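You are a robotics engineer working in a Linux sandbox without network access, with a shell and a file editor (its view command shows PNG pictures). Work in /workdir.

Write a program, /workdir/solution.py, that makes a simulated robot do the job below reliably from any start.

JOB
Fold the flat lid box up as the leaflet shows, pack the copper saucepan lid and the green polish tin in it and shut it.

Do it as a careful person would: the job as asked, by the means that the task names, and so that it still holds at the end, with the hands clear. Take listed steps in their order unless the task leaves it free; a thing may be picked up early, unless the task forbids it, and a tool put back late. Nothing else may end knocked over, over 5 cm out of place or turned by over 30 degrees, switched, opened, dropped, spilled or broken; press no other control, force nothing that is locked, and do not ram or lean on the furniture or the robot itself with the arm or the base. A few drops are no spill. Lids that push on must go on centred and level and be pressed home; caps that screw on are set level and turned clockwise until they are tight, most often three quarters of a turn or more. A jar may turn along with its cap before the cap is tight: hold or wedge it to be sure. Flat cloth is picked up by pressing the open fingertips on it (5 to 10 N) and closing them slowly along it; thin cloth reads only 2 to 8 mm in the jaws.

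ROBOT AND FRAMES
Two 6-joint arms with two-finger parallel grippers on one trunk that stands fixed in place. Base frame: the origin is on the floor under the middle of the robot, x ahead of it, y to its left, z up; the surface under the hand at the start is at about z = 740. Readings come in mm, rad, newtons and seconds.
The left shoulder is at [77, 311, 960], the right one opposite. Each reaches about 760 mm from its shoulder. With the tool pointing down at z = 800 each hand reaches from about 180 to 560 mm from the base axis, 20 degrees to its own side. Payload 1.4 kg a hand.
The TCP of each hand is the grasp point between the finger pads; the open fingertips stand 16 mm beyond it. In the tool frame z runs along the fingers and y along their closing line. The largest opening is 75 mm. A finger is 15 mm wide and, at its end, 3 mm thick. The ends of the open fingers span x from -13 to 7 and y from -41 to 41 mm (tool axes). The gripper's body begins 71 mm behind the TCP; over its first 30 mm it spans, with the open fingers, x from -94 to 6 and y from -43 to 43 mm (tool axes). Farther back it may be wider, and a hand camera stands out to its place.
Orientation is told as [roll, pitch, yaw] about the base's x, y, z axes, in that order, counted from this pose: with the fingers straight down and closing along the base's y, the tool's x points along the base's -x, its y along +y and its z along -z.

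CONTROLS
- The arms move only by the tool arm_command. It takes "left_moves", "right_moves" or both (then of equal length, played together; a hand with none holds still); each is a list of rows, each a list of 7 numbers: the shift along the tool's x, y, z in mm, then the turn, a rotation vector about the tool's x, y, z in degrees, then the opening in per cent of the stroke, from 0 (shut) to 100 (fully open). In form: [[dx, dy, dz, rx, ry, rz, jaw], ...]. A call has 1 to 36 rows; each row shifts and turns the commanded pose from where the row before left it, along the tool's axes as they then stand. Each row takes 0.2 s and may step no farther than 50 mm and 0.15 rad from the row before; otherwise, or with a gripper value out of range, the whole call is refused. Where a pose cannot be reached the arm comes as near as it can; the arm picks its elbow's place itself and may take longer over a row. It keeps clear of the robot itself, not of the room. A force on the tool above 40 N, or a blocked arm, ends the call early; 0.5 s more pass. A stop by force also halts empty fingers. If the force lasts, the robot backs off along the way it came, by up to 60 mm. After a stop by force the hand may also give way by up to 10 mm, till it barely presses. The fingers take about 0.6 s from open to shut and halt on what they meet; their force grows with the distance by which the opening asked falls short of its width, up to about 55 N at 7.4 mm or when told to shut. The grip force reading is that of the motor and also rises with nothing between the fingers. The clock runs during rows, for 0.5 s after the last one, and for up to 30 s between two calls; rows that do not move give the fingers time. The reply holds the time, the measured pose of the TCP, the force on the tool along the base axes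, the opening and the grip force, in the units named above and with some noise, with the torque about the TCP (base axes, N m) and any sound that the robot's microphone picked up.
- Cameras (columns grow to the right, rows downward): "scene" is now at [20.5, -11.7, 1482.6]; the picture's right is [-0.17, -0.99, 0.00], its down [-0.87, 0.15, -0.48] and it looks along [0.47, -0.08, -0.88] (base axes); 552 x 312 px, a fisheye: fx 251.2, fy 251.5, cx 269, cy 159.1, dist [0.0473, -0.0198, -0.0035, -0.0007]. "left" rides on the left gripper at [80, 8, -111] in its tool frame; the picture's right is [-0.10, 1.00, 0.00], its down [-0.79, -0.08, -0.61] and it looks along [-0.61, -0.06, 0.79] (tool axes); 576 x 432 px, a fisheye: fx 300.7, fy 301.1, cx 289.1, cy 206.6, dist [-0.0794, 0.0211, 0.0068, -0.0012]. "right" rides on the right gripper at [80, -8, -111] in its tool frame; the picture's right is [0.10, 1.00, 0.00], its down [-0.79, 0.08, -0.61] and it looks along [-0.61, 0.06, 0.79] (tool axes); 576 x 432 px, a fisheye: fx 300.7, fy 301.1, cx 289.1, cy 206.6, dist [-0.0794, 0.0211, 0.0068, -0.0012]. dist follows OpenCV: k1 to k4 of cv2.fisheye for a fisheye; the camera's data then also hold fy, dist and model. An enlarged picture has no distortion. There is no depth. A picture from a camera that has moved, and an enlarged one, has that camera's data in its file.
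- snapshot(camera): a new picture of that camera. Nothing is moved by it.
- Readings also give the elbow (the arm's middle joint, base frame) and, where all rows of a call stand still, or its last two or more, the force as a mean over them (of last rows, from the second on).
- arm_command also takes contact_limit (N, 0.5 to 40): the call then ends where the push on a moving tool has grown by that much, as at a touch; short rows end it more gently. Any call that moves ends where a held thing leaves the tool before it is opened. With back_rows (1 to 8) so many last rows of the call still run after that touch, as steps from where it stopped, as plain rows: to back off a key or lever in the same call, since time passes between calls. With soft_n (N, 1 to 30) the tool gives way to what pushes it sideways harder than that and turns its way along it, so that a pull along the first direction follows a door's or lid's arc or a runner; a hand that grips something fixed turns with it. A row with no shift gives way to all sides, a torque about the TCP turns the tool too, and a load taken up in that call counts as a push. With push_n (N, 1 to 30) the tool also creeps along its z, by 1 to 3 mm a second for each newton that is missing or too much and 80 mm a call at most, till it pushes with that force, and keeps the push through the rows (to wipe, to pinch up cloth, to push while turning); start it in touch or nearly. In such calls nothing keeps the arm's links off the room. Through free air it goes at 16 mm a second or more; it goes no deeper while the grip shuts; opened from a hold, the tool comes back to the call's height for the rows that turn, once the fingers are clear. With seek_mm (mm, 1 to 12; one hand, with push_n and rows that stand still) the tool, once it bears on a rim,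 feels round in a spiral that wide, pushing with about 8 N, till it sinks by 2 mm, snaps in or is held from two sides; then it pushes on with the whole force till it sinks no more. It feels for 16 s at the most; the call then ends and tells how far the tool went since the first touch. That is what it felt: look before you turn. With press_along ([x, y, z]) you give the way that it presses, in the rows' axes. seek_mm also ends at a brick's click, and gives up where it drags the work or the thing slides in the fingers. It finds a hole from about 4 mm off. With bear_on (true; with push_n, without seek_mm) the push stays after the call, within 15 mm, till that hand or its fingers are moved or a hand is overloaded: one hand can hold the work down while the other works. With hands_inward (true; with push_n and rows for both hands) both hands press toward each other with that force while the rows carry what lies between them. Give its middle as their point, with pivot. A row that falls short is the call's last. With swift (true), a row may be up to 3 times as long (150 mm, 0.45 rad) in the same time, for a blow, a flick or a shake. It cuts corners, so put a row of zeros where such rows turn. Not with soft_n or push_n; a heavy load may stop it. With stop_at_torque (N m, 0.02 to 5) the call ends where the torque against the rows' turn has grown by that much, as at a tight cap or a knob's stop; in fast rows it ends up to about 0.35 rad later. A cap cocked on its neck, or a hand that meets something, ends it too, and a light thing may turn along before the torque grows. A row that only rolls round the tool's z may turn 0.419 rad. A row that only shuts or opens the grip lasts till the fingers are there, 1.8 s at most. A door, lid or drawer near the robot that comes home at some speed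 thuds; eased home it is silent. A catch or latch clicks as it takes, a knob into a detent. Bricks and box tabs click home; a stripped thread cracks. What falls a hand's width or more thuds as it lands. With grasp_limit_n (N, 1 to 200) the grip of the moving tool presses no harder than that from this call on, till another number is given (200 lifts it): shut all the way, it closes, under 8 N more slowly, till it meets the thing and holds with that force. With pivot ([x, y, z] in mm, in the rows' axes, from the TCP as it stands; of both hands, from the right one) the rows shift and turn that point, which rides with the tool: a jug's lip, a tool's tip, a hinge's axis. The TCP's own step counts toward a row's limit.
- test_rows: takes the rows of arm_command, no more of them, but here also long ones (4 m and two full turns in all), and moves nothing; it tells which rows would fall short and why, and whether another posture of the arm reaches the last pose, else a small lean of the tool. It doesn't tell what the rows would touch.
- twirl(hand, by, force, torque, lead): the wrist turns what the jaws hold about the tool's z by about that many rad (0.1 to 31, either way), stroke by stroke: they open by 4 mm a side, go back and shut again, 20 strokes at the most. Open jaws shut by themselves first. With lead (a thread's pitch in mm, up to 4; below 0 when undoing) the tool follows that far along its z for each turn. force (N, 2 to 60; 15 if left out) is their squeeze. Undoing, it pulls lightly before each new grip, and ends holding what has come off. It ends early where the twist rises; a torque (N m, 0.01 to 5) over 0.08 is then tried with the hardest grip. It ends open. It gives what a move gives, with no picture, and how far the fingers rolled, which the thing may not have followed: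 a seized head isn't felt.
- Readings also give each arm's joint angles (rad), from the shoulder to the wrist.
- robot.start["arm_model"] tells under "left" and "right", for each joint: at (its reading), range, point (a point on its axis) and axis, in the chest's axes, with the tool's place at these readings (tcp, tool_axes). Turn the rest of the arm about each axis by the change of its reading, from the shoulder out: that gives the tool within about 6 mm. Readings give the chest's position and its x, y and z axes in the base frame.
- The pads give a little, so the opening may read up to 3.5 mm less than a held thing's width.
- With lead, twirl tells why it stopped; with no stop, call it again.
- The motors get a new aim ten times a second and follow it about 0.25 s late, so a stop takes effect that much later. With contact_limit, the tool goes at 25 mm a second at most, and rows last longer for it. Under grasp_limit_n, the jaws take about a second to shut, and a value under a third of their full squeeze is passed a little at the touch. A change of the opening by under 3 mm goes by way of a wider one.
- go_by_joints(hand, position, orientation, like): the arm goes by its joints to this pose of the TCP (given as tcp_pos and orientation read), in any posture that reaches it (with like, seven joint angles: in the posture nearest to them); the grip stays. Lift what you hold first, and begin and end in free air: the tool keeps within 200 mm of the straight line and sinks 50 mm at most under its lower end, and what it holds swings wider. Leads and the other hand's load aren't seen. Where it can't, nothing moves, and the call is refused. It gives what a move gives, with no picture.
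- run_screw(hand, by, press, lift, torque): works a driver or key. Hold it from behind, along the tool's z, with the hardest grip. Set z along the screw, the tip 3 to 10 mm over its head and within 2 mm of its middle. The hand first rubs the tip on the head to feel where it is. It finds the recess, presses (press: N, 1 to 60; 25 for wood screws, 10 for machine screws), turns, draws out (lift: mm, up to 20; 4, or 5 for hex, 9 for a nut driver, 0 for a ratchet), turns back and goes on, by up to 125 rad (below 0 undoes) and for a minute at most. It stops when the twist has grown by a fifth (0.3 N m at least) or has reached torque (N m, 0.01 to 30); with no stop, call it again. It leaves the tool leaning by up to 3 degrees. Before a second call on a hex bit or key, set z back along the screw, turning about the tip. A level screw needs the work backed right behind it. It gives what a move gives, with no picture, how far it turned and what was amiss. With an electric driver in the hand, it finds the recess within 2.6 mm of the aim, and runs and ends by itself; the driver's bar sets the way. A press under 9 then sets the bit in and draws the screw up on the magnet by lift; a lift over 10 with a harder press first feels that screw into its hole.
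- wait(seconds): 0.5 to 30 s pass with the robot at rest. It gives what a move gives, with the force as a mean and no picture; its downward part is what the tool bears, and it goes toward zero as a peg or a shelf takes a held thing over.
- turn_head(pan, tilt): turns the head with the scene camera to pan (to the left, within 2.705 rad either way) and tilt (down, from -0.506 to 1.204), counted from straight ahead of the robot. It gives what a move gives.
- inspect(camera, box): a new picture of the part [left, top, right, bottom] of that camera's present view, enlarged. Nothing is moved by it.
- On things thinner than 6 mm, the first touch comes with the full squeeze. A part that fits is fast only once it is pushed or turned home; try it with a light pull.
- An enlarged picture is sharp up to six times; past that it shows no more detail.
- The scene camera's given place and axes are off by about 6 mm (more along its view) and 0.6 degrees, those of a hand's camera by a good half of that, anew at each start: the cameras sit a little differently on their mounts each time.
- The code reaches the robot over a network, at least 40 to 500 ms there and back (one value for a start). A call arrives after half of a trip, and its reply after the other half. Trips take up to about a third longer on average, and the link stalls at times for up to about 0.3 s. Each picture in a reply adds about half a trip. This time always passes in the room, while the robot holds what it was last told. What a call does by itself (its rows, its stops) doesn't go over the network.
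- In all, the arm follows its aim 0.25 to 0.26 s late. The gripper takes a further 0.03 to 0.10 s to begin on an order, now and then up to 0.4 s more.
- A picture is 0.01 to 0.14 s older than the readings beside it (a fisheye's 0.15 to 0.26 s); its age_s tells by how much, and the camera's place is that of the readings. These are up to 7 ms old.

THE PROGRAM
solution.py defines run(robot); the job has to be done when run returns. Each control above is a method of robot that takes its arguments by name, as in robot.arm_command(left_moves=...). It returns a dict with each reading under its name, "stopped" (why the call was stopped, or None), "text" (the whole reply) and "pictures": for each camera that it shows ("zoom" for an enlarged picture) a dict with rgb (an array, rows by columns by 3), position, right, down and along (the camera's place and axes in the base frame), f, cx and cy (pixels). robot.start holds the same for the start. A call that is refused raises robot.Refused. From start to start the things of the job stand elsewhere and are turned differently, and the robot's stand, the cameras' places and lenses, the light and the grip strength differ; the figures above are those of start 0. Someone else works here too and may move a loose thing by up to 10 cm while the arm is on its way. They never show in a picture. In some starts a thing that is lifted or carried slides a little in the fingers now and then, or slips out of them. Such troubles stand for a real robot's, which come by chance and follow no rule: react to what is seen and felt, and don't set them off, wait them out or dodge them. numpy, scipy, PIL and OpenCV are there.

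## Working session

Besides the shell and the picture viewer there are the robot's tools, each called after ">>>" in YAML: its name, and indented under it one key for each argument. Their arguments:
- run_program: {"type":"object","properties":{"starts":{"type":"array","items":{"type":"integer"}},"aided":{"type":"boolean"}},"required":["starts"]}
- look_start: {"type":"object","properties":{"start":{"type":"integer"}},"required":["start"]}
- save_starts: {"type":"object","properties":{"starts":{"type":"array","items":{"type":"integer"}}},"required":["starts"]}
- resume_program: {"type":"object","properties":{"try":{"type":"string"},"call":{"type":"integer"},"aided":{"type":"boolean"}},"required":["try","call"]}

Start 0 reads:
time: 0.0
left_tcp_pos: [341.7, 506.4, 952.3]
left_orientation: [0.011, -0.001, 0.003]
left_ft_force: [-1.0, -0.3, 0.3]
left_moment: [0.01, 0.01, -0.03]
left_opening: 75.0
left_gripper_force: 0.0
left_joint angles: [-0.562, 0.436, 0.0, 1.4, 1.299, 1.58, -0.559]
left_elbow: [172.1, 370.2, 1199.0]
right_tcp_pos: [334.8, -209.0, 951.7]
right_orientation: [0.005, -0.002, 0.003]
right_ft_force: [-1.0, -0.7, -0.4]
right_moment: [0.03, -0.03, 0.01]
right_opening: 75.0
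right_gripper_force: 0.0
right_joint angles: [0.276, 0.23, 0.0, 1.679, 1.229, 1.566, 0.272]
right_elbow: [136.8, -278.0, 1216.9]
chest position: [0.0, 0.0, 960.0]
chest axes: [[1.0, -0.0004, 0.0], [0.0004, 1.0, 0.0], [0.0, 0.0, 1.0]]
head pan, tilt: [-0.173, 1.075]
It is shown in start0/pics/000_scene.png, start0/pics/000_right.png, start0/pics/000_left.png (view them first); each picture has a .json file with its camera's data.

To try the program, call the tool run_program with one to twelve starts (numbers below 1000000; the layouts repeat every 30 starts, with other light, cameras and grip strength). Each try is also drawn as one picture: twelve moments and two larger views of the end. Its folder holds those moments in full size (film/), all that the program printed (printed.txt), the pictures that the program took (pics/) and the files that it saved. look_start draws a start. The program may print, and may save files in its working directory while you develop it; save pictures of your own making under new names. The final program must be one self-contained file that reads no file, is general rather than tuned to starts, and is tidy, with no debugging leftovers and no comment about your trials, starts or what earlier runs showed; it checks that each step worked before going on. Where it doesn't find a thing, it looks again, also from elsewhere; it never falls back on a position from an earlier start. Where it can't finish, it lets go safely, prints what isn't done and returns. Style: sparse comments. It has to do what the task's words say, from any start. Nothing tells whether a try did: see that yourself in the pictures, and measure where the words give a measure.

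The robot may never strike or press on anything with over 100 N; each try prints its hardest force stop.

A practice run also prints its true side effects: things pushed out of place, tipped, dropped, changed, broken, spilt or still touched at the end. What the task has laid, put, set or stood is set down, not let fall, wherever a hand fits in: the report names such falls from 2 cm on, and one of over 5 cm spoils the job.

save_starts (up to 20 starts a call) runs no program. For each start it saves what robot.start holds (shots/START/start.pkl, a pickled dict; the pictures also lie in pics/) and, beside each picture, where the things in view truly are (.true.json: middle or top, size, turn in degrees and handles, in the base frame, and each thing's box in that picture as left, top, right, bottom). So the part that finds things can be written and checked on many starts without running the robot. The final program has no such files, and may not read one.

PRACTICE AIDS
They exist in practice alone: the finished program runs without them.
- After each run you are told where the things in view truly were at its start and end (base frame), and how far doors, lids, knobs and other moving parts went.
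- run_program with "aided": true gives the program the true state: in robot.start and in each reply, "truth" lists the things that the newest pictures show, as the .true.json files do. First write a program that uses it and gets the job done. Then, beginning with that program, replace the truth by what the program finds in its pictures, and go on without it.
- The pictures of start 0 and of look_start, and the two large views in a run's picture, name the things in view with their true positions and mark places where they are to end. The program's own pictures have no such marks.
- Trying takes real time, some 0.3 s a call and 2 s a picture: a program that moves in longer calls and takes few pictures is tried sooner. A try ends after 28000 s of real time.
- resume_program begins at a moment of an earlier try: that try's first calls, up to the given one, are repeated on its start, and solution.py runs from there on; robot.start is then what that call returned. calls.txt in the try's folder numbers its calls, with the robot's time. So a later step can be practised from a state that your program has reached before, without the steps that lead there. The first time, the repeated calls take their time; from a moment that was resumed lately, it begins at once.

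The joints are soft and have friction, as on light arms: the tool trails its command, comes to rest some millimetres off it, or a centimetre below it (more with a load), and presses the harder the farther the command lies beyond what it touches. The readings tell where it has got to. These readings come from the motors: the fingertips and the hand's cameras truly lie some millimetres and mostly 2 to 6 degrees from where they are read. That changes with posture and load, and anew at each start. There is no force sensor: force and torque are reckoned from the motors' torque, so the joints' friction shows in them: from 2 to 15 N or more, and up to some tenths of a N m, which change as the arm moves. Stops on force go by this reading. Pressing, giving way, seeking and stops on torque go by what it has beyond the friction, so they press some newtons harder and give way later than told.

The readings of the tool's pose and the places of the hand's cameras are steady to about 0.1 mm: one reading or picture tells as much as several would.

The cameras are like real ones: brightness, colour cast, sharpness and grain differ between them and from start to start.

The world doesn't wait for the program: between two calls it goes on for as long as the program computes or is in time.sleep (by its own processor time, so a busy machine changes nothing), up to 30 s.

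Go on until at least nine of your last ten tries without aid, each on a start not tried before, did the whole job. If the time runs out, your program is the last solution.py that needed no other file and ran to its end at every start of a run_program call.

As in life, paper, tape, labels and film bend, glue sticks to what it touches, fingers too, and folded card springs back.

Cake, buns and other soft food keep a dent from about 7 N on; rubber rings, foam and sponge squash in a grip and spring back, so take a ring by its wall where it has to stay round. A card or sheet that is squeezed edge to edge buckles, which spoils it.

```bash
cd /workdir; ls -laR . | head -50; cat start0/pics/*.json; nproc; free -g
```

```text
.:
total 16
drwxr-xr-x  4 agent agent 4096 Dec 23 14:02 .
drwxr-xr-x 22 root  root  4096 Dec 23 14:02 ..
drwxr-xr-x  2 agent agent 4096 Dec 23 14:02 pics
drwxr-xr-x  3 agent agent 4096 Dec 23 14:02 start0

./pics:
total 8
drwxr-xr-x 2 agent agent 4096 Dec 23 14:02 .
drwxr-xr-x 4 agent agent 4096 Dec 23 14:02 ..

./start0:
total 12
drwxr-xr-x 3 agent agent 4096 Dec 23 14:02 .
drwxr-xr-x 4 agent agent 4096 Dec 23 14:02 ..
drwxr-xr-x 2 agent agent 4096 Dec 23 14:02 pics

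./start0/pics:
total 916
drwxr-xr-x 2 agent agent   4096 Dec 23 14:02 .
drwxr-xr-x 3 agent agent   4096 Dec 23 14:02 ..
-rw-r--r-- 1 agent agent    274 Jan  1  1970 000_left.json
-rw-r--r-- 1 agent agent 348786 Jan  1  1970 000_left.png
-rw-r--r-- 1 agent agent    272 Jan  1  1970 000_right.json
-rw-r--r-- 1 agent agent 326747 Jan  1  1970 000_right.png
-rw-r--r-- 1 agent agent    274 Jan  1  1970 000_scene.json
-rw-r--r-- 1 agent agent 235749 Jan  1  1970 000_scene.png
{"position": [262.0, 513.1, 1063.2], "right": [0.0941, 0.9955, 0.0104], "down": [0.7867, -0.0807, 0.6121], "along": [0.6101, -0.0494, -0.7908], "f": 300.7, "cx": 289.1, "cy": 206.6, "fy": 301.1, "dist": [-0.0794, 0.0211, 0.0068, -0.0012], "model": "fisheye", "age_s": 0.177}{"position": [254.4, -218.4, 1062.4], "right": [-0.1018, 0.9948, 0.0055], "down": [0.7862, 0.0769, 0.6132], "along": [0.6095, 0.0667, -0.79], "f": 300.7, "cx": 289.1, "cy": 206.6, "fy": 301.1, "dist": [-0.0794, 0.0211, 0.0068, -0.0012], "model": "fisheye", "age_s": 0.227}{"position": [20.5, -11.7, 1482.6], "right": [-0.1722, -0.9851, 0.0], "down": [-0.8667, 0.1515, -0.4752], "along": [0.4681, -0.0818, -0.8799], "f": 251.2, "cx": 269.0, "cy": 159.1, "fy": 251.5, "dist": [0.0473, -0.0198, -0.0035, -0.0007], "model": "fisheye", "age_s": 0.187}2
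               total        used        free      shared  buff/cache   available
Mem:               3           0           3           0           0           3
Swap:              0           0           0
```

View /workdir/start0/pics/000_scene.png

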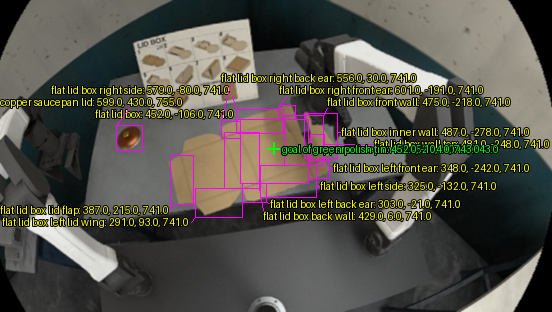

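View /workdir/start0/pics/000_right.png

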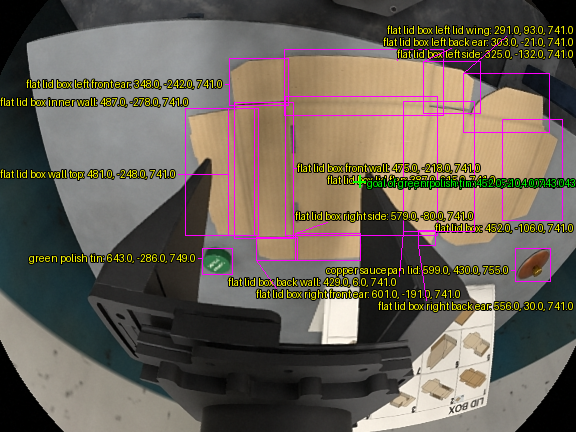

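View /workdir/start0/pics/000_left.png

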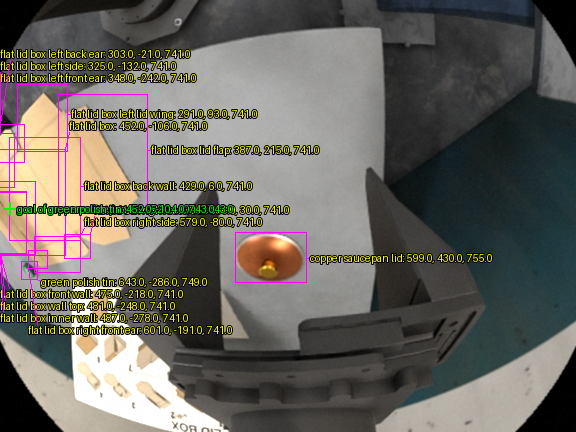

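>>> save_starts:
  starts: [0,1,2,3,4,5,6,7,8,9,10,11,12,13,14,15,16,17,18,19]

```text
shots/0: start.pkl, pics/000_scene.true.json, pics/000_right.true.json, pics/000_left.true.json
shots/1: start.pkl, pics/000_scene.true.json, pics/000_right.true.json, pics/000_left.true.json
shots/2: start.pkl, pics/000_scene.true.json, pics/000_right.true.json, pics/000_left.true.json
shots/3: start.pkl, pics/000_scene.true.json, pics/000_right.true.json, pics/000_left.true.json
shots/4: start.pkl, pics/000_scene.true.json, pics/000_right.true.json, pics/000_left.true.json
shots/5: start.pkl, pics/000_scene.true.json, pics/000_right.true.json, pics/000_left.true.json
shots/6: start.pkl, pics/000_scene.true.json, pics/000_right.true.json, pics/000_left.true.json
shots/7: start.pkl, pics/000_scene.true.json, pics/000_right.true.json, pics/000_left.true.json
shots/8: start.pkl, pics/000_scene.true.json, pics/000_right.true.json, pics/000_left.true.json
shots/9: start.pkl, pics/000_scene.true.json, pics/000_right.true.json, pics/000_left.true.json
shots/10: start.pkl, pics/000_scene.true.json, pics/000_right.true.json, pics/000_left.true.json
shots/11: start.pkl, pics/000_scene.true.json, pics/000_right.true.json, pics/000_left.true.json
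shots/12: start.pkl, pics/000_scene.true.json, pics/000_right.true.json, pics/000_left.true.json
shots/13: start.pkl, pics/000_scene.true.json, pics/000_right.true.json, pics/000_left.true.json
shots/14: start.pkl, pics/000_scene.true.json, pics/000_right.true.json, pics/000_left.true.json
shots/15: start.pkl, pics/000_scene.true.json, pics/000_right.true.json, pics/000_left.true.json
shots/16: start.pkl, pics/000_scene.true.json, pics/000_right.true.json, pics/000_left.true.json
shots/17: start.pkl, pics/000_scene.true.json, pics/000_right.true.json, pics/000_left.true.json
shots/18: start.pkl, pics/000_scene.true.json, pics/000_right.true.json, pics/000_left.true.json
shots/19: start.pkl, pics/000_scene.true.json, pics/000_right.true.json, pics/000_left.true.json
```

>>> save_starts:
  starts: [20,21,22,23,24,25,26,27,28,29]

```text
shots/20: start.pkl, pics/000_scene.true.json, pics/000_right.true.json, pics/000_left.true.json
shots/21: start.pkl, pics/000_scene.true.json, pics/000_right.true.json, pics/000_left.true.json
shots/22: start.pkl, pics/000_scene.true.json, pics/000_right.true.json, pics/000_left.true.json
shots/23: start.pkl, pics/000_scene.true.json, pics/000_right.true.json, pics/000_left.true.json
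shots/24: start.pkl, pics/000_scene.true.json, pics/000_right.true.json, pics/000_left.true.json
shots/25: start.pkl, pics/000_scene.true.json, pics/000_right.true.json, pics/000_left.true.json
shots/26: start.pkl, pics/000_scene.true.json, pics/000_right.true.json, pics/000_left.true.json
shots/27: start.pkl, pics/000_scene.true.json, pics/000_right.true.json, pics/000_left.true.json
shots/28: start.pkl, pics/000_scene.true.json, pics/000_right.true.json, pics/000_left.true.json
shots/29: start.pkl, pics/000_scene.true.json, pics/000_right.true.json, pics/000_left.true.json
```

```bash
cd /workdir; ls shots/0/pics; cat shots/0/pics/000_right.true.json; python3 -c "
import pickle
d=pickle.load(open('shots/0/start.pkl','rb'))
for k,v in d.items():
    if k=='pictures':
        for c,p in v.items(): print(c,{a:(b if a!='rgb' else b.shape) for a,b in p.items()})
    else: print(k,v)
"; python3 -V; python3 -m pip list 2>/dev/null
```

```text
000_left.json
000_left.png
000_left.true.json
000_right.json
000_right.png
000_right.true.json
000_scene.json
000_scene.png
000_scene.true.json
{"time_s": 0.0, "things": [{"name": "flat lid box", "centre": [452.0, -106.0, 741.0], "size": [203.0, 173.0, 3.0], "yaw": 11.0, "tilt": 0, "foot_top_z": [740.0, 743.0], "box": [285, 96, 437, 235]}, {"name": "copper saucepan lid", "centre": [599.0, 430.0, 755.0], "size": [110.0, 107.0, 30.0], "yaw": -57.0, "tilt": 0, "foot_top_z": [740.0, 770.0], "box": [515, 248, 550, 281]}, {"name": "flat lid box inside", "top": [452.0, -104.0, 743.0], "size": [176.0, 136.0], "yaw": 11.0}, {"name": "green polish tin", "centre": [643.0, -286.0, 749.0], "size": [48.0, 48.0, 18.0], "yaw": -33.0, "tilt": 0, "foot_top_z": [740.0, 758.0], "box": [202, 248, 232, 274]}, {"name": "flat lid box left front ear", "centre":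 [348.0, -242.0, 741.0], "handles": [[363.0, -262.0, 741.0]], "moves": "turns", "axis": [-0.98, -0.2, 0.0], "pivot": [341.0, -213.0, 741.0], "now": -0.0, "shut_open": [90.0, 0.0], "box": [229, 58, 288, 105]}, {"name": "flat lid box left side", "centre": [325.0, -132.0, 741.0], "moves": "turns", "axis": [-0.2, 0.98, 0.0], "pivot": [353.0, -126.0, 741.0], "now": 0.0, "shut_open": [90.0, 0.0], "box": [284, 49, 443, 115]}, {"name": "flat lid box front wall", "centre": [475.0, -218.0, 741.0], "moves": "turns", "axis": [-0.98, -0.2, 0.0], "pivot": [469.0, -191.0, 741.0], "now": -0.0, "shut_open": [90.0, 0.0], "box": [234, 102, 293, 238]}, {"name": "flat lid box wall top", "centre": [481.0, -248.0, 741.0], "moves": "turns", "axis": [-0.98, -0.2, 0.0], "pivot": [480.0, -245.0, 741.0], "now": -0.0, "shut_open": [90.0, 0.0], "box": [228, 108, 258, 235]}, {"name": "flat lid box inner wall", "centre": [487.0, -278.0, 741.0], "handles": [[491.0, -297.0, 741.0]], "moves": "turns", "axis": [-0.98, -0.2, 0.0], "pivot": [482.0, -251.0, 741.0], "now": -0.0, "shut_open": [90.0, 0.0], "box": [185, 108, 254, 235]}, {"name": "flat lid box left back ear", "centre": [303.0, -21.0, 741.0], "handles": [[309.0, 3.0, 741.0]], "moves": "turns", "axis": [0.98, 0.2, 0.0], "pivot": [308.0, -50.0, 741.0], "now": 0.0, "shut_open": [90.0, 0.0], "box": [423, 61, 480, 113]}, {"name": "flat lid box back wall", "centre": [429.0, 6.0, 741.0], "moves": "turns", "axis": [0.98, 0.2, 0.0], "pivot": [435.0, -21.0, 741.0], "now": -0.0, "shut_open": [90.0, 0.0], "box": [403, 101, 474, 231]}, {"name": "flat lid box right front ear", "centre": [601.0, -191.0, 741.0], "handles": [[601.0, -214.0, 741.0]], "moves": "turns", "axis": [-0.98, -0.2, 0.0], "pivot": [596.0, -162.0, 741.0], "now": -0.0, "shut_open": [90.0, 0.0],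 "box": [256, 237, 297, 260]}, {"name": "flat lid box right side", "centre": [579.0, -80.0, 741.0], "moves": "turns", "axis": [0.2, -0.98, 0.0], "pivot": [552.0, -86.0, 741.0], "now": 0.0, "shut_open": [90.0, 0.0], "box": [295, 233, 360, 260]}, {"name": "flat lid box lid flap", "centre": [387.0, 215.0, 741.0], "handles": [[384.0, 231.0, 741.0]], "moves": "turns", "axis": [0.98, 0.2, 0.0], "pivot": [391.0, 193.0, 741.0], "now": 0.0, "shut_open": [90.0, 0.0], "box": [502, 119, 562, 220]}, {"name": "flat lid box left lid wing", "centre": [291.0, 93.0, 741.0], "handles": [[271.0, 102.0, 741.0]], "moves": "turns", "axis": [-0.2, 0.98, 0.0], "pivot": [313.0, 94.0, 741.0], "now": 0.0, "shut_open": [90.0, 0.0], "box": [463, 73, 549, 132]}, {"name": "flat lid box right back ear", "centre": [556.0, 30.0, 741.0], "handles": [[547.0, 51.0, 741.0]], "moves": "turns", "axis": [0.98, 0.2, 0.0], "pivot": [563.0, 1.0, 741.0], "now": 0.0, "shut_open": [90.0, 0.0], "box": [418, 230, 435, 245]}]}stopped None
text time: 0.0
left_tcp_pos: [341.7, 506.4, 952.3]
left_orientation: [0.011, -0.001, 0.003]
left_ft_force: [-1.0, -0.3, 0.3]
left_moment: [0.01, 0.01, -0.03]
left_opening: 75.0
left_gripper_force: 0.0
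left_joint angles: [-0.562, 0.436, 0.0, 1.4, 1.299, 1.58, -0.559]
left_elbow: [172.1, 370.2, 1199.0]
right_tcp_pos: [334.8, -209.0, 951.7]
right_orientation: [0.005, -0.002, 0.003]
right_ft_force: [-1.0, -0.7, -0.4]
right_moment: [0.03, -0.03, 0.01]
right_opening: 75.0
right_gripper_force: 0.0
right_joint angles: [0.276, 0.23, 0.0, 1.679, 1.229, 1.566, 0.272]
right_elbow: [136.8, -278.0, 1216.9]
chest position: [0.0, 0.0, 960.0]
chest axes: [[1.0, -0.0004, 0.0], [0.0004, 1.0, 0.0], [0.0, 0.0, 1.0]]
head pan, tilt: [-0.173, 1.075]
time 0.0
left_tcp_pos [341.7, 506.4, 952.3]
left_orientation [0.011, -0.001, 0.003]
left_ft_force [-1.0, -0.3, 0.3]
left_moment [0.01, 0.01, -0.03]
left_opening 75.0
left_gripper_force 0.0
left_joint angles [-0.562, 0.436, 0.0, 1.4, 1.299, 1.58, -0.559]
left_elbow [172.1, 370.2, 1199.0]
right_tcp_pos [334.8, -209.0, 951.7]
right_orientation [0.005, -0.002, 0.003]
right_ft_force [-1.0, -0.7, -0.4]
right_moment [0.03, -0.03, 0.01]
right_opening 75.0
right_gripper_force 0.0
right_joint angles [0.276, 0.23, 0.0, 1.679, 1.229, 1.566, 0.272]
right_elbow [136.8, -278.0, 1216.9]
chest position [0.0, 0.0, 960.0]
chest axes [[1.0, -0.0004, 0.0], [0.0004, 1.0, 0.0], [0.0, 0.0, 1.0]]
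head pan, tilt [-0.173, 1.075]
scene {'position': array([  20.5,  -11.7, 1482.6]), 'right': array([-0.1722, -0.9851,  0.    ]), 'down': array([-0.8667,  0.1515, -0.4752]), 'along': array([ 0.4681, -0.0818, -0.8799]), 'f': 251.2, 'cx': 269.0, 'cy': 159.1, 'fy': 251.5, 'dist': array([ 0.0473, -0.0198, -0.0035, -0.0007]), 'model': 'fisheye', 'age_s': 0.187, 'rgb': (312, 552, 3)}
right {'position': array([ 254.4, -218.4, 1062.4]), 'right': array([-0.1018,  0.9948,  0.0055]), 'down': array([0.7862, 0.0769, 0.6132]), 'along': array([ 0.6095,  0.0667, -0.79  ]), 'f': 300.7, 'cx': 289.1, 'cy': 206.6, 'fy': 301.1, 'dist': array([-0.0794,  0.0211,  0.0068, -0.0012]), 'model': 'fisheye', 'age_s': 0.227, 'rgb': (432, 576, 3)}
left {'position': array([ 262. ,  513.1, 1063.2]), 'right': array([0.0941, 0.9955, 0.0104]), 'down': array([ 0.7867, -0.0807,  0.6121]), 'along': array([ 0.6101, -0.0494, -0.7908]), 'f': 300.7, 'cx': 289.1, 'cy': 206.6, 'fy': 301.1, 'dist': array([-0.0794,  0.0211,  0.0068, -0.0012]), 'model': 'fisheye', 'age_s': 0.177, 'rgb': (432, 576, 3)}
arm_model {'left': {'at': [-0.56252, 0.43651, 0.0, 1.40028, 1.29765, 1.57882, -0.55868], 'range': [[-2.58309, 3.01942], [-1.53589, 2.05949], [0.0, 0.0], [0.03491, 3.05433], [-1.53589, 1.53589], [0.03491, 3.10669], [-2.05949, 2.05949]], 'point': [[60.0, 300.0, -40.9], [76.9, 310.6, 0.0], [76.9, 310.6, 0.0], [171.4, 370.2, 239.2], [384.7, 504.7, 232.7], [418.5, 526.0, 159.0], [385.1, 505.3, 123.4]], 'axis': [[0.0, 0.0, -1.0], [-0.5333, 0.8459, 0.0], [0.0, 0.0, 0.0], [-0.5333, 0.8459, 0.0], [-0.5333, 0.8459, 0.0], [0.8459, 0.5333, 0.0071], [-0.0018, -0.0106, 0.9999]], 'slides': [False, False, False, False, False, False, False], 'tcp': [341.4, 506.5, -7.6], 'tool_axes': [[-1.0, -0.0039, -0.0018], [-0.0039, 0.9999, 0.0106], [0.0018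, 0.0106, -0.9999]]}, 'right': {'at': [0.27646, 0.22969, 0.0, 1.67936, 1.22924, 1.56591, 0.27175], 'range': [[-2.58309, 3.01942], [-1.53589, 2.05949], [0.0, 0.0], [0.03491, 3.05433], [-1.53589, 1.53589], [0.03491, 3.10669], [-2.05949, 2.05949]], 'point': [[60.0, -300.0, -40.9], [79.2, -294.5, 0.0], [79.2, -294.5, 0.0], [137.1, -278.1, 257.1], [378.6, -209.6, 232.4], [416.8, -198.8, 158.5], [378.9, -209.3, 123.1]], 'axis': [[0.0, 0.0, 1.0], [-0.273, 0.962, 0.0], [0.0, 0.0, 0.0], [-0.273, 0.962, 0.0], [-0.273, 0.962, 0.0], [-0.962, -0.273, -0.0033], [0.0019, 0.0056, -1.0]], 'slides': [False, False, False, False, False, False, False], 'tcp': [335.1, -208.8, -8.0], 'tool_axes': [[-1.0, -0.0047, -0.0019], [-0.0047, 1.0, 0.0056], [0.0019, 0.0056, -1.0]]}}
Python 3.13.15
```

```bash
cd /workdir; python3 -c "
import numpy, scipy, cv2, PIL; print(numpy.__version__, scipy.__version__, cv2.__version__, PIL.__version__)
"
python3 -c "import mujoco" ; python3 -c "import matplotlib"; python3 -c "import numba"; which gcc g++ cc clang
cat > tr.py <<'E'
import json,glob
def truth(s):
    d={}
    for f in glob.glob(f'shots/{s}/pics/*.true.json'):
        for t in json.load(open(f))['things']: d[t['name']]=t
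    return d
if __name__=='__main__':
  import pickle
  for s in range(30):
    d=truth(s); st=pickle.load(open(f'shots/{s}/start.pkl','rb'))
    print('---',s, st['left_tcp_pos'], st['right_tcp_pos'], st['chest position'], st['head pan, tilt'])
    for n,t in d.items():
        if 'moves' not in t: print('  ',n,t.get('centre',t.get('top')),t['size'],t['yaw'],t.get('foot_top_z'))
E
python3 tr.py
```

```text
2.3.5 1.16.1 4.12.0 12.3.0
--- 0 [341.7, 506.4, 952.3] [334.8, -209.0, 951.7] [0.0, 0.0, 960.0] [-0.173, 1.075]
   flat lid box [452.0, -106.0, 741.0] [203.0, 173.0, 3.0] 11.0 [740.0, 743.0]
   copper saucepan lid [599.0, 430.0, 755.0] [110.0, 107.0, 30.0] -57.0 [740.0, 770.0]
   flat lid box inside [452.0, -104.0, 743.0] [176.0, 136.0] 11.0 None
   green polish tin [643.0, -286.0, 749.0] [48.0, 48.0, 18.0] -33.0 [740.0, 758.0]
--- 1 [306.5, 549.2, 952.1] [321.0, -96.8, 951.9] [-0.1, 0.1, 959.9] [0.368, 1.192]
   flat lid box [333.0, -13.0, 741.0] [203.0, 173.0, 3.0] -8.0 [740.0, 743.0]
   copper saucepan lid [421.0, 488.0, 755.0] [110.0, 107.0, 30.0] -132.0 [740.0, 770.0]
   flat lid box inside [333.0, -11.0, 743.0] [176.0, 136.0] -8.0 None
   green polish tin [524.0, -278.0, 749.0] [48.0, 48.0, 18.0] 120.0 [740.0, 758.0]
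--- 2 [272.4, 22.2, 952.0] [324.2, -225.6, 952.0] [-0.2, -0.0, 960.0] [-0.337, 1.201]
   flat lid box [457.0, -174.0, 741.0] [203.0, 173.0, 3.0] 34.0 [740.0, 743.0]
   copper saucepan lid [578.0, 359.0, 755.0] [110.0, 107.0, 30.0] -129.0 [740.0, 770.0]
   flat lid box inside [456.0, -172.0, 743.0] [176.0, 136.0] 34.0 None
   green polish tin [411.0, -450.0, 749.0] [48.0, 48.0, 18.0] -179.0 [740.0, 758.0]
--- 3 [277.3, 577.2, 952.1] [289.8, -419.6, 951.1] [0.0, -0.1, 959.8] [-0.08, 0.644]
   flat lid box [491.0, 97.0, 741.0] [203.0, 173.0, 3.0] -1.0 [740.0, 743.0]
   copper saucepan lid [557.0, 531.0, 755.0] [110.0, 107.0, 30.0] -41.0 [740.0, 770.0]
   flat lid box inside [491.0, 98.0, 743.0] [176.0, 136.0] -1.0 None
   green polish tin [393.0, -323.0, 749.0] [48.0, 48.0, 18.0] 76.0 [740.0, 758.0]
--- 4 [251.2, 468.6, 1006.9] [355.9, -170.5, 952.0] [-0.2, 0.1, 960.0] [0.319, 1.201]
   flat lid box [435.0, 12.0, 741.0] [203.0, 173.0, 3.0] 16.0 [740.0, 743.0]
   copper saucepan lid [413.0, 445.0, 755.0] [110.0, 107.0, 30.0] -160.0 [740.0, 770.0]
   flat lid box inside [435.0, 14.0, 743.0] [176.0, 136.0] 16.0 None
   green polish tin [550.0, -381.0, 749.0] [48.0, 48.0, 18.0] -140.0 [740.0, 758.0]
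--- 5 [293.4, 265.3, 951.6] [270.9, -32.7, 952.3] [-0.1, 0.0, 959.9] [0.096, 1.201]
   flat lid box [399.0, 105.0, 741.0] [203.0, 173.0, 3.0] 27.0 [740.0, 743.0]
   copper saucepan lid [507.0, 529.0, 755.0] [110.0, 107.0, 30.0] 114.0 [740.0, 770.0]
   flat lid box inside [398.0, 107.0, 743.0] [176.0, 136.0] 27.0 None
   green polish tin [354.0, -139.0, 749.0] [48.0, 48.0, 18.0] 67.0 [740.0, 758.0]
--- 6 [286.9, 421.4, 987.7] [341.5, -244.3, 980.1] [0.1, 0.1, 960.0] [0.398, 0.852]
   flat lid box [364.0, -111.0, 741.0] [203.0, 173.0, 3.0] 8.0 [740.0, 743.0]
   copper saucepan lid [351.0, 386.0, 755.0] [110.0, 107.0, 30.0] -89.0 [740.0, 770.0]
   flat lid box inside [364.0, -110.0, 743.0] [176.0, 136.0] 8.0 None
   green polish tin [282.0, -383.0, 749.0] [48.0, 48.0, 18.0] -31.0 [740.0, 758.0]
--- 7 [307.8, 246.9, 951.9] [289.8, -413.5, 986.0] [-0.1, 0.1, 959.9] [0.19, 1.044]
   flat lid box [410.0, 31.0, 741.0] [203.0, 173.0, 3.0] -24.0 [740.0, 743.0]
   copper saucepan lid [441.0, 558.0, 755.0] [110.0, 107.0, 30.0] 12.0 [740.0, 770.0]
   flat lid box inside [411.0, 33.0, 743.0] [176.0, 136.0] -24.0 None
   green polish tin [308.0, -210.0, 749.0] [48.0, 48.0, 18.0] 103.0 [740.0, 758.0]
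--- 8 [288.3, 167.4, 1023.7] [322.7, -87.1, 952.0] [-0.0, -0.1, 960.0] [0.183, 0.972]
   flat lid box [476.0, 86.0, 741.0] [203.0, 173.0, 3.0] -11.0 [740.0, 743.0]
   copper saucepan lid [428.0, 511.0, 755.0] [110.0, 107.0, 30.0] 98.0 [740.0, 770.0]
   flat lid box inside [477.0, 88.0, 743.0] [176.0, 136.0] -11.0 None
   green polish tin [494.0, -330.0, 749.0] [48.0, 48.0, 18.0] 39.0 [740.0, 758.0]
--- 9 [255.4, 468.9, 1012.9] [334.3, -516.1, 951.3] [-0.0, 0.1, 959.9] [-0.145, 0.941]
   flat lid box [509.0, 12.0, 741.0] [203.0, 173.0, 3.0] 28.0 [740.0, 743.0]
   copper saucepan lid [724.0, 340.0, 755.0] [110.0, 107.0, 30.0] -136.0 [740.0, 770.0]
   flat lid box inside [508.0, 13.0, 743.0] [176.0, 136.0] 28.0 None
   green polish tin [601.0, -287.0, 749.0] [48.0, 48.0, 18.0] 64.0 [740.0, 758.0]
--- 10 [334.8, 307.8, 951.8] [295.8, -403.0, 948.9] [-0.0, 0.0, 960.1] [0.677, 0.894]
   flat lid box [429.0, 107.0, 741.0] [203.0, 173.0, 3.0] -27.0 [740.0, 743.0]
   copper saucepan lid [361.0, 495.0, 755.0] [110.0, 107.0, 30.0] -86.0 [740.0, 770.0]
   flat lid box inside [430.0, 108.0, 743.0] [176.0, 136.0] -27.0 None
   green polish tin [478.0, -234.0, 749.0] [48.0, 48.0, 18.0] -94.0 [740.0, 758.0]
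--- 11 [325.8, 223.2, 990.3] [350.6, -494.5, 952.3] [0.2, -0.3, 959.9] [0.257, 0.74]
   flat lid box [431.0, 17.0, 741.0] [203.0, 173.0, 3.0] -10.0 [740.0, 743.0]
   copper saucepan lid [451.0, 428.0, 755.0] [110.0, 107.0, 30.0] -159.0 [740.0, 770.0]
   flat lid box inside [431.0, 19.0, 743.0] [176.0, 136.0] -10.0 None
   green polish tin [602.0, -223.0, 749.0] [48.0, 48.0, 18.0] 65.0 [740.0, 758.0]
--- 12 [226.3, 495.9, 989.7] [325.8, -80.1, 951.9] [0.0, 0.1, 960.0] [0.319, 1.162]
   flat lid box [491.0, 71.0, 741.0] [203.0, 173.0, 3.0] -1.0 [740.0, 743.0]
   copper saucepan lid [427.0, 512.0, 755.0] [110.0, 107.0, 30.0] -132.0 [740.0, 770.0]
   flat lid box inside [492.0, 73.0, 743.0] [176.0, 136.0] -1.0 None
   green polish tin [422.0, -285.0, 749.0] [48.0, 48.0, 18.0] -172.0 [740.0, 758.0]
--- 13 [257.0, 88.1, 995.5] [320.0, -95.6, 952.0] [-0.1, 0.0, 960.0] [-0.047, 1.045]
   flat lid box [326.0, -13.0, 741.0] [203.0, 173.0, 3.0] 14.0 [740.0, 743.0]
   copper saucepan lid [329.0, 412.0, 755.0] [110.0, 107.0, 30.0] 5.0 [740.0, 770.0]
   flat lid box inside [325.0, -12.0, 743.0] [176.0, 136.0] 14.0 None
   green polish tin [259.0, -358.0, 749.0] [48.0, 48.0, 18.0] 58.0 [740.0, 758.0]
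--- 14 [215.0, 508.4, 990.8] [272.8, -22.7, 952.2] [-0.1, 0.0, 960.1] [0.225, 0.859]
   flat lid box [363.0, 100.0, 741.0] [203.0, 173.0, 3.0] 7.0 [740.0, 743.0]
   copper saucepan lid [516.0, 495.0, 755.0] [110.0, 107.0, 30.0] -5.0 [740.0, 770.0]
   flat lid box inside [363.0, 101.0, 743.0] [176.0, 136.0] 7.0 None
   green polish tin [385.0, -284.0, 749.0] [48.0, 48.0, 18.0] 93.0 [740.0, 758.0]
--- 15 [289.9, 417.1, 1002.6] [223.4, -502.1, 999.7] [0.1, -0.2, 959.9] [0.199, 1.201]
   flat lid box [471.0, -157.0, 741.0] [203.0, 173.0, 3.0] -17.0 [740.0, 743.0]
   copper saucepan lid [429.0, 416.0, 755.0] [110.0, 107.0, 30.0] -58.0 [740.0, 770.0]
   flat lid box inside [472.0, -155.0, 743.0] [176.0, 136.0] -17.0 None
   green polish tin [554.0, -455.0, 749.0] [48.0, 48.0, 18.0] 112.0 [740.0, 758.0]
--- 16 [372.9, 455.3, 950.1] [268.7, -587.6, 952.6] [0.2, 0.0, 960.0] [0.201, 1.201]
   flat lid box [449.0, -150.0, 741.0] [203.0, 173.0, 3.0] 28.0 [740.0, 743.0]
   copper saucepan lid [377.0, 382.0, 755.0] [110.0, 107.0, 30.0] 116.0 [740.0, 770.0]
   flat lid box inside [448.0, -148.0, 743.0] [176.0, 136.0] 28.0 None
   green polish tin [553.0, -483.0, 749.0] [48.0, 48.0, 18.0] 15.0 [740.0, 758.0]
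--- 17 [280.5, 437.0, 951.2] [293.2, -158.8, 989.9] [-0.1, -0.0, 960.3] [0.082, 1.056]
   flat lid box [412.0, -109.0, 741.0] [203.0, 173.0, 3.0] 16.0 [740.0, 743.0]
   copper saucepan lid [407.0, 410.0, 755.0] [110.0, 107.0, 30.0] 61.0 [740.0, 770.0]
   flat lid box inside [411.0, -108.0, 743.0] [176.0, 136.0] 16.0 None
   green polish tin [407.0, -403.0, 749.0] [48.0, 48.0, 18.0] 111.0 [740.0, 758.0]
--- 18 [249.9, 593.7, 952.2] [269.1, -49.3, 951.8] [0.0, 0.0, 960.0] [0.377, 1.169]
   flat lid box [479.0, 108.0, 741.0] [203.0, 173.0, 3.0] 6.0 [740.0, 743.0]
   copper saucepan lid [607.0, 599.0, 755.0] [110.0, 107.0, 30.0] -127.0 [740.0, 770.0]
   flat lid box inside [479.0, 110.0, 743.0] [176.0, 136.0] 6.0 None
   green polish tin [436.0, -167.0, 749.0] [48.0, 48.0, 18.0] 66.0 [740.0, 758.0]
--- 19 [322.6, 534.3, 952.3] [310.5, -122.0, 987.0] [-0.1, -0.1, 960.0] [0.15, 0.703]
   flat lid box [504.0, -27.0, 741.0] [203.0, 173.0, 3.0] 33.0 [740.0, 743.0]
   copper saucepan lid [455.0, 443.0, 755.0] [110.0, 107.0, 30.0] 86.0 [740.0, 770.0]
   flat lid box inside [503.0, -26.0, 743.0] [176.0, 136.0] 33.0 None
   green polish tin [562.0, -337.0, 749.0] [48.0, 48.0, 18.0] -51.0 [740.0, 758.0]
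--- 20 [322.0, 228.4, 951.7] [355.0, -483.1, 950.7] [-0.1, 0.0, 960.1] [-0.182, 1.201]
   flat lid box [486.0, 41.0, 741.0] [203.0, 173.0, 3.0] 18.0 [740.0, 743.0]
   copper saucepan lid [504.0, 495.0, 755.0] [110.0, 107.0, 30.0] 114.0 [740.0, 770.0]
   flat lid box inside [485.0, 42.0, 743.0] [176.0, 136.0] 18.0 None
   green polish tin [505.0, -271.0, 749.0] [48.0, 48.0, 18.0] -50.0 [740.0, 758.0]
--- 21 [238.8, 484.6, 1014.1] [280.0, -437.8, 950.8] [0.0, -0.0, 960.1] [0.393, 1.201]
   flat lid box [379.0, -1.0, 741.0] [203.0, 173.0, 3.0] -12.0 [740.0, 743.0]
   copper saucepan lid [353.0, 476.0, 755.0] [110.0, 107.0, 30.0] -112.0 [740.0, 770.0]
   flat lid box inside [380.0, 1.0, 743.0] [176.0, 136.0] -12.0 None
   green polish tin [512.0, -229.0, 749.0] [48.0, 48.0, 18.0] -179.0 [740.0, 758.0]
--- 22 [305.9, 137.9, 983.0] [362.2, -157.2, 952.0] [-0.2, -0.1, 960.2] [-0.154, 1.133]
   flat lid box [360.0, 1.0, 741.0] [203.0, 173.0, 3.0] 5.0 [740.0, 743.0]
   copper saucepan lid [578.0, 376.0, 755.0] [110.0, 107.0, 30.0] 148.0 [740.0, 770.0]
   flat lid box inside [360.0, 2.0, 743.0] [176.0, 136.0] 5.0 None
   green polish tin [387.0, -323.0, 749.0] [48.0, 48.0, 18.0] -176.0 [740.0, 758.0]
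--- 23 [243.8, 598.4, 952.6] [384.8, -429.5, 947.6] [0.1, 0.1, 960.0] [0.412, 1.201]
   flat lid box [483.0, 128.0, 741.0] [203.0, 173.0, 3.0] -11.0 [740.0, 743.0]
   copper saucepan lid [396.0, 625.0, 755.0] [110.0, 107.0, 30.0] -84.0 [740.0, 770.0]
   flat lid box inside [483.0, 129.0, 743.0] [176.0, 136.0] -11.0 None
   green polish tin [371.0, -277.0, 749.0] [48.0, 48.0, 18.0] -165.0 [740.0, 758.0]
--- 24 [261.5, 457.7, 998.9] [302.9, -140.2, 978.2] [-0.2, 0.1, 959.8] [0.096, 0.616]
   flat lid box [505.0, -10.0, 741.0] [203.0, 173.0, 3.0] 29.0 [740.0, 743.0]
   copper saucepan lid [604.0, 366.0, 755.0] [110.0, 107.0, 30.0] 104.0 [740.0, 770.0]
   flat lid box inside [505.0, -9.0, 743.0] [176.0, 136.0] 29.0 None
   green polish tin [466.0, -371.0, 749.0] [48.0, 48.0, 18.0] 124.0 [740.0, 758.0]
--- 25 [342.4, 198.4, 952.0] [333.1, -517.8, 951.8] [0.1, -0.1, 959.9] [0.452, 0.838]
   flat lid box [478.0, -24.0, 741.0] [203.0, 173.0, 3.0] 7.0 [740.0, 743.0]
   copper saucepan lid [453.0, 441.0, 755.0] [110.0, 107.0, 30.0] 28.0 [740.0, 770.0]
   flat lid box inside [478.0, -23.0, 743.0] [176.0, 136.0] 7.0 None
   green polish tin [624.0, -309.0, 749.0] [48.0, 48.0, 18.0] 98.0 [740.0, 758.0]
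--- 26 [288.6, 167.5, 990.6] [277.3, -442.7, 952.0] [0.0, 0.0, 960.1] [0.374, 0.981]
   flat lid box [456.0, -29.0, 741.0] [203.0, 173.0, 3.0] -6.0 [740.0, 743.0]
   copper saucepan lid [444.0, 472.0, 755.0] [110.0, 107.0, 30.0] -147.0 [740.0, 770.0]
   flat lid box inside [456.0, -28.0, 743.0] [176.0, 136.0] -6.0 None
   green polish tin [592.0, -218.0, 749.0] [48.0, 48.0, 18.0] 67.0 [740.0, 758.0]
--- 27 [276.8, 440.2, 1011.8] [299.9, -146.3, 994.5] [-0.2, -0.0, 960.0] [-0.349, 1.007]
   flat lid box [475.0, -92.0, 741.0] [203.0, 173.0, 3.0] 33.0 [740.0, 743.0]
   copper saucepan lid [475.0, 375.0, 755.0] [110.0, 107.0, 30.0] -99.0 [740.0, 770.0]
   flat lid box inside [474.0, -90.0, 743.0] [176.0, 136.0] 33.0 None
   green polish tin [580.0, -361.0, 749.0] [48.0, 48.0, 18.0] -69.0 [740.0, 758.0]
--- 28 [363.5, 470.6, 950.0] [364.9, -209.7, 952.3] [-0.0, 0.0, 959.9] [-0.124, 1.056]
   flat lid box [505.0, -107.0, 741.0] [203.0, 173.0, 3.0] 21.0 [740.0, 743.0]
   copper saucepan lid [415.0, 317.0, 755.0] [110.0, 107.0, 30.0] -73.0 [740.0, 770.0]
   flat lid box inside [504.0, -106.0, 743.0] [176.0, 136.0] 21.0 None
   green polish tin [433.0, -440.0, 749.0] [48.0, 48.0, 18.0] 29.0 [740.0, 758.0]
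--- 29 [342.4, 506.1, 952.8] [361.4, -159.7, 952.0] [-0.0, 0.0, 959.9] [0.26, 0.929]
   flat lid box [417.0, -74.0, 741.0] [203.0, 173.0, 3.0] -6.0 [740.0, 743.0]
   copper saucepan lid [493.0, 387.0, 755.0] [110.0, 107.0, 30.0] -112.0 [740.0, 770.0]
   flat lid box inside [417.0, -73.0, 743.0] [176.0, 136.0] -6.0 None
   green polish tin [474.0, -357.0, 749.0] [48.0, 48.0, 18.0] -135.0 [740.0, 758.0]Traceback (most recent call last):
  File "<string>", line 1, in <module>
    import matplotlib
ModuleNotFoundError: No module named 'matplotlib'
Traceback (most recent call last):
  File "<string>", line 1, in <module>
    import numba
ModuleNotFoundError: No module named 'numba'
which: no gcc in (/usr/local/sbin:/usr/local/bin:/usr/sbin:/usr/bin:/sbin:/bin)
which: no g++ in (/usr/local/sbin:/usr/local/bin:/usr/sbin:/usr/bin:/sbin:/bin)
which: no cc in (/usr/local/sbin:/usr/local/bin:/usr/sbin:/usr/bin:/sbin:/bin)
which: no clang in (/usr/local/sbin:/usr/local/bin:/usr/sbin:/usr/bin:/sbin:/bin)
```

```bash
cd /workdir; python3 -c "
import cv2,numpy as np
for k in range(2):
  ims=[cv2.imread(f'shots/{s}/pics/000_scene.png') for s in range(k*15,k*15+15)]
  cv2.imwrite(f'pics/m{k}.png',np.vstack([np.hstack(ims[i*3:i*3+3]) for i in range(5)]))
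"
```

```text
(no output)
```

View /workdir/pics/m0.png

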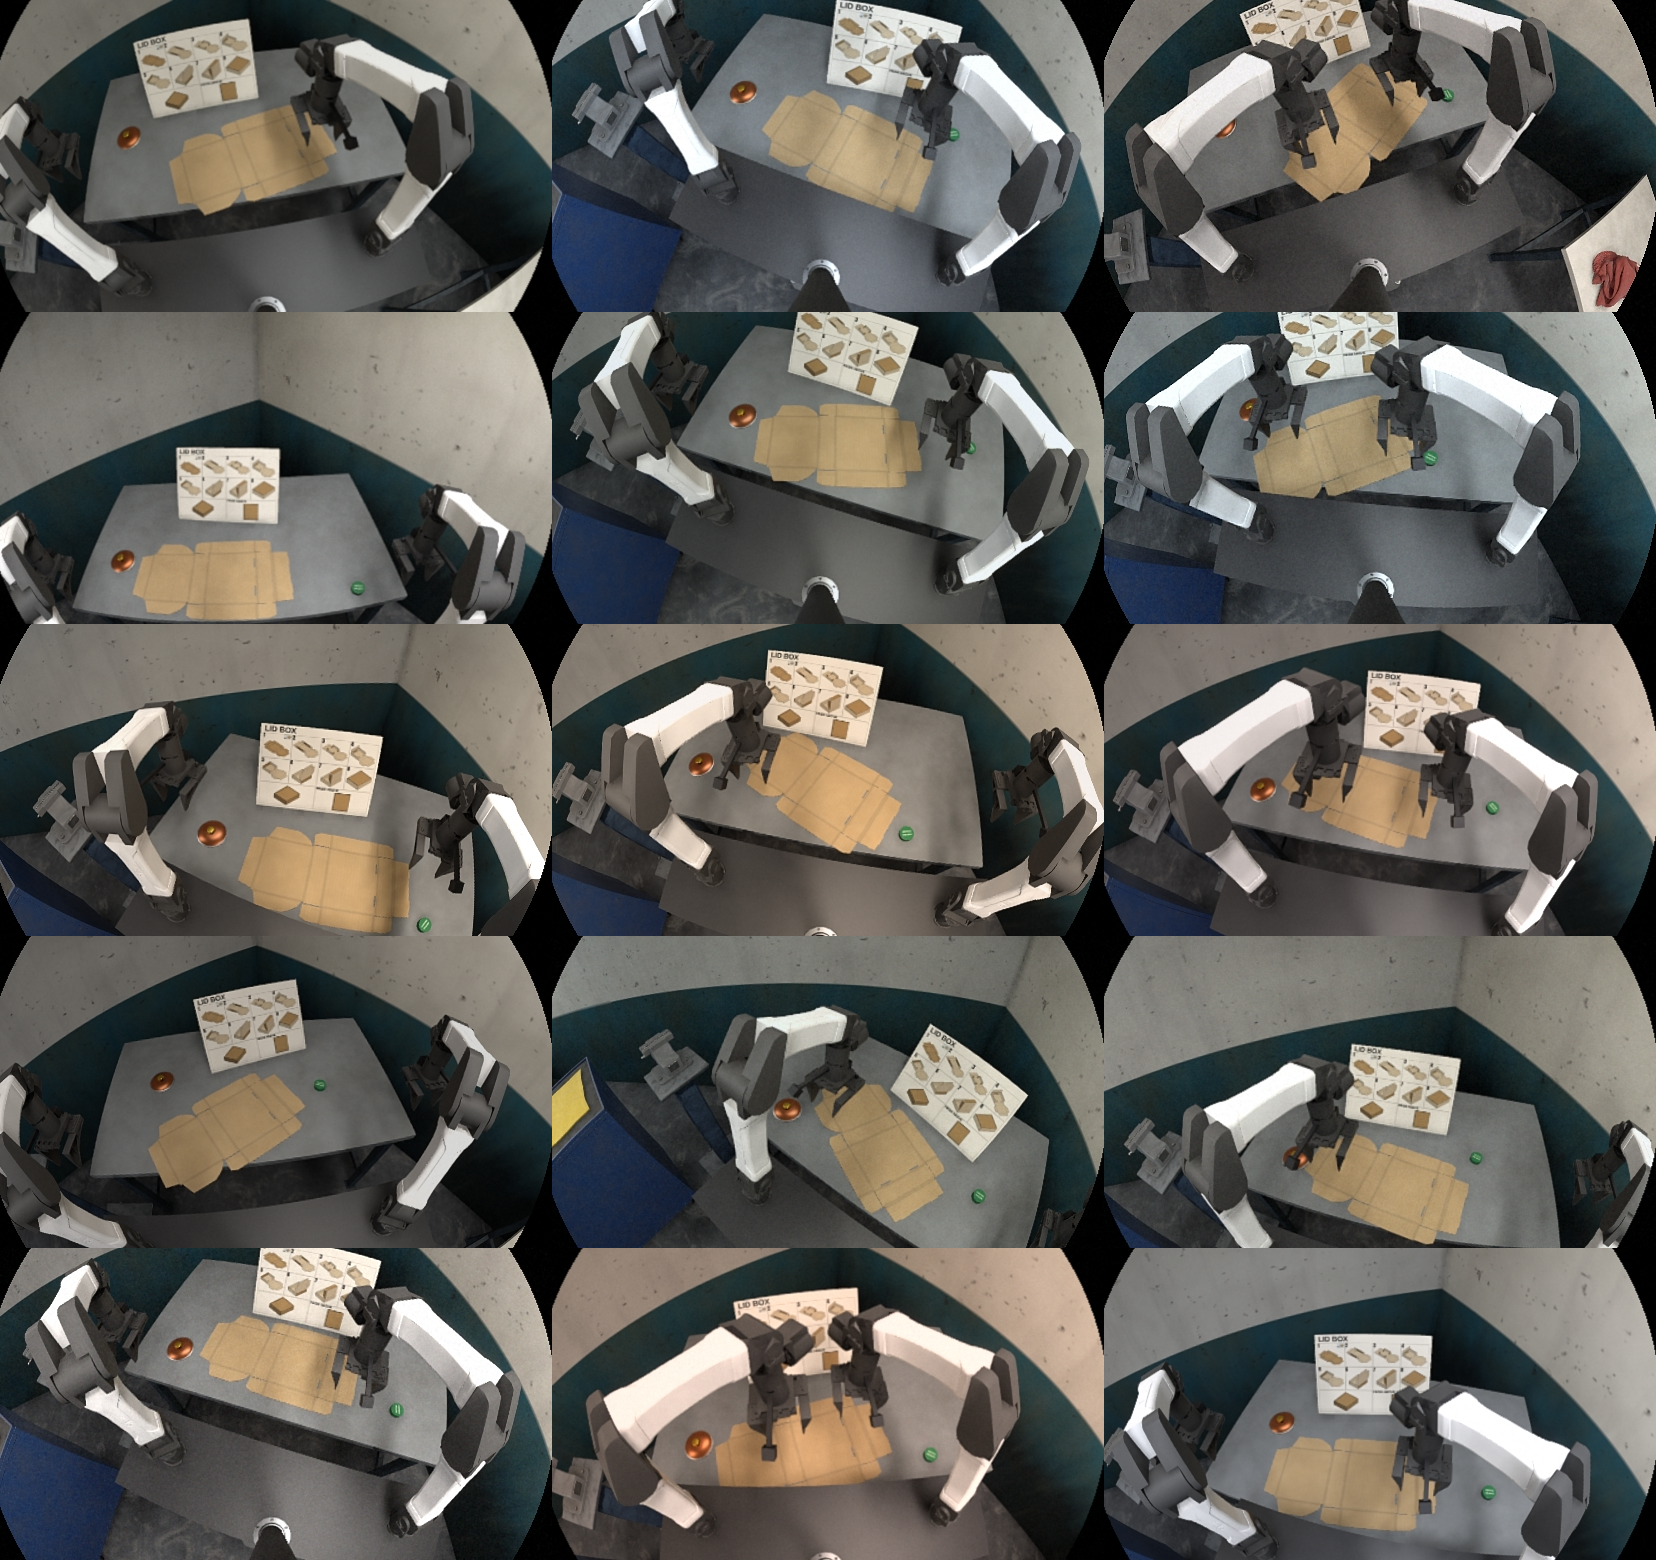

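```bash
cd /workdir; cat > solution.py <<'E'
import numpy as np, json, pickle
def run(robot):
    r = robot.go_by_joints(hand='right', position=[250,-560,1000], orientation=[0,0,-0.6])
    r = robot.turn_head(pan=0.0, tilt=0.85)
    print(r['text'])
    r = robot.snapshot(camera='scene')
    print(json.dumps(r.get('truth')))
    print(r.keys())
    for box in ([190,60,350,190],[200,70,280,130],[260,70,340,130],[200,110,280,170],[260,110,340,170],[170,150,390,290],[260,150,380,270],[180,160,290,270]):
        r = robot.inspect(camera='scene', box=box)
        print(r['text'], r['pictures']['zoom']['rgb'].shape)
E
```

```text
(no output)
```

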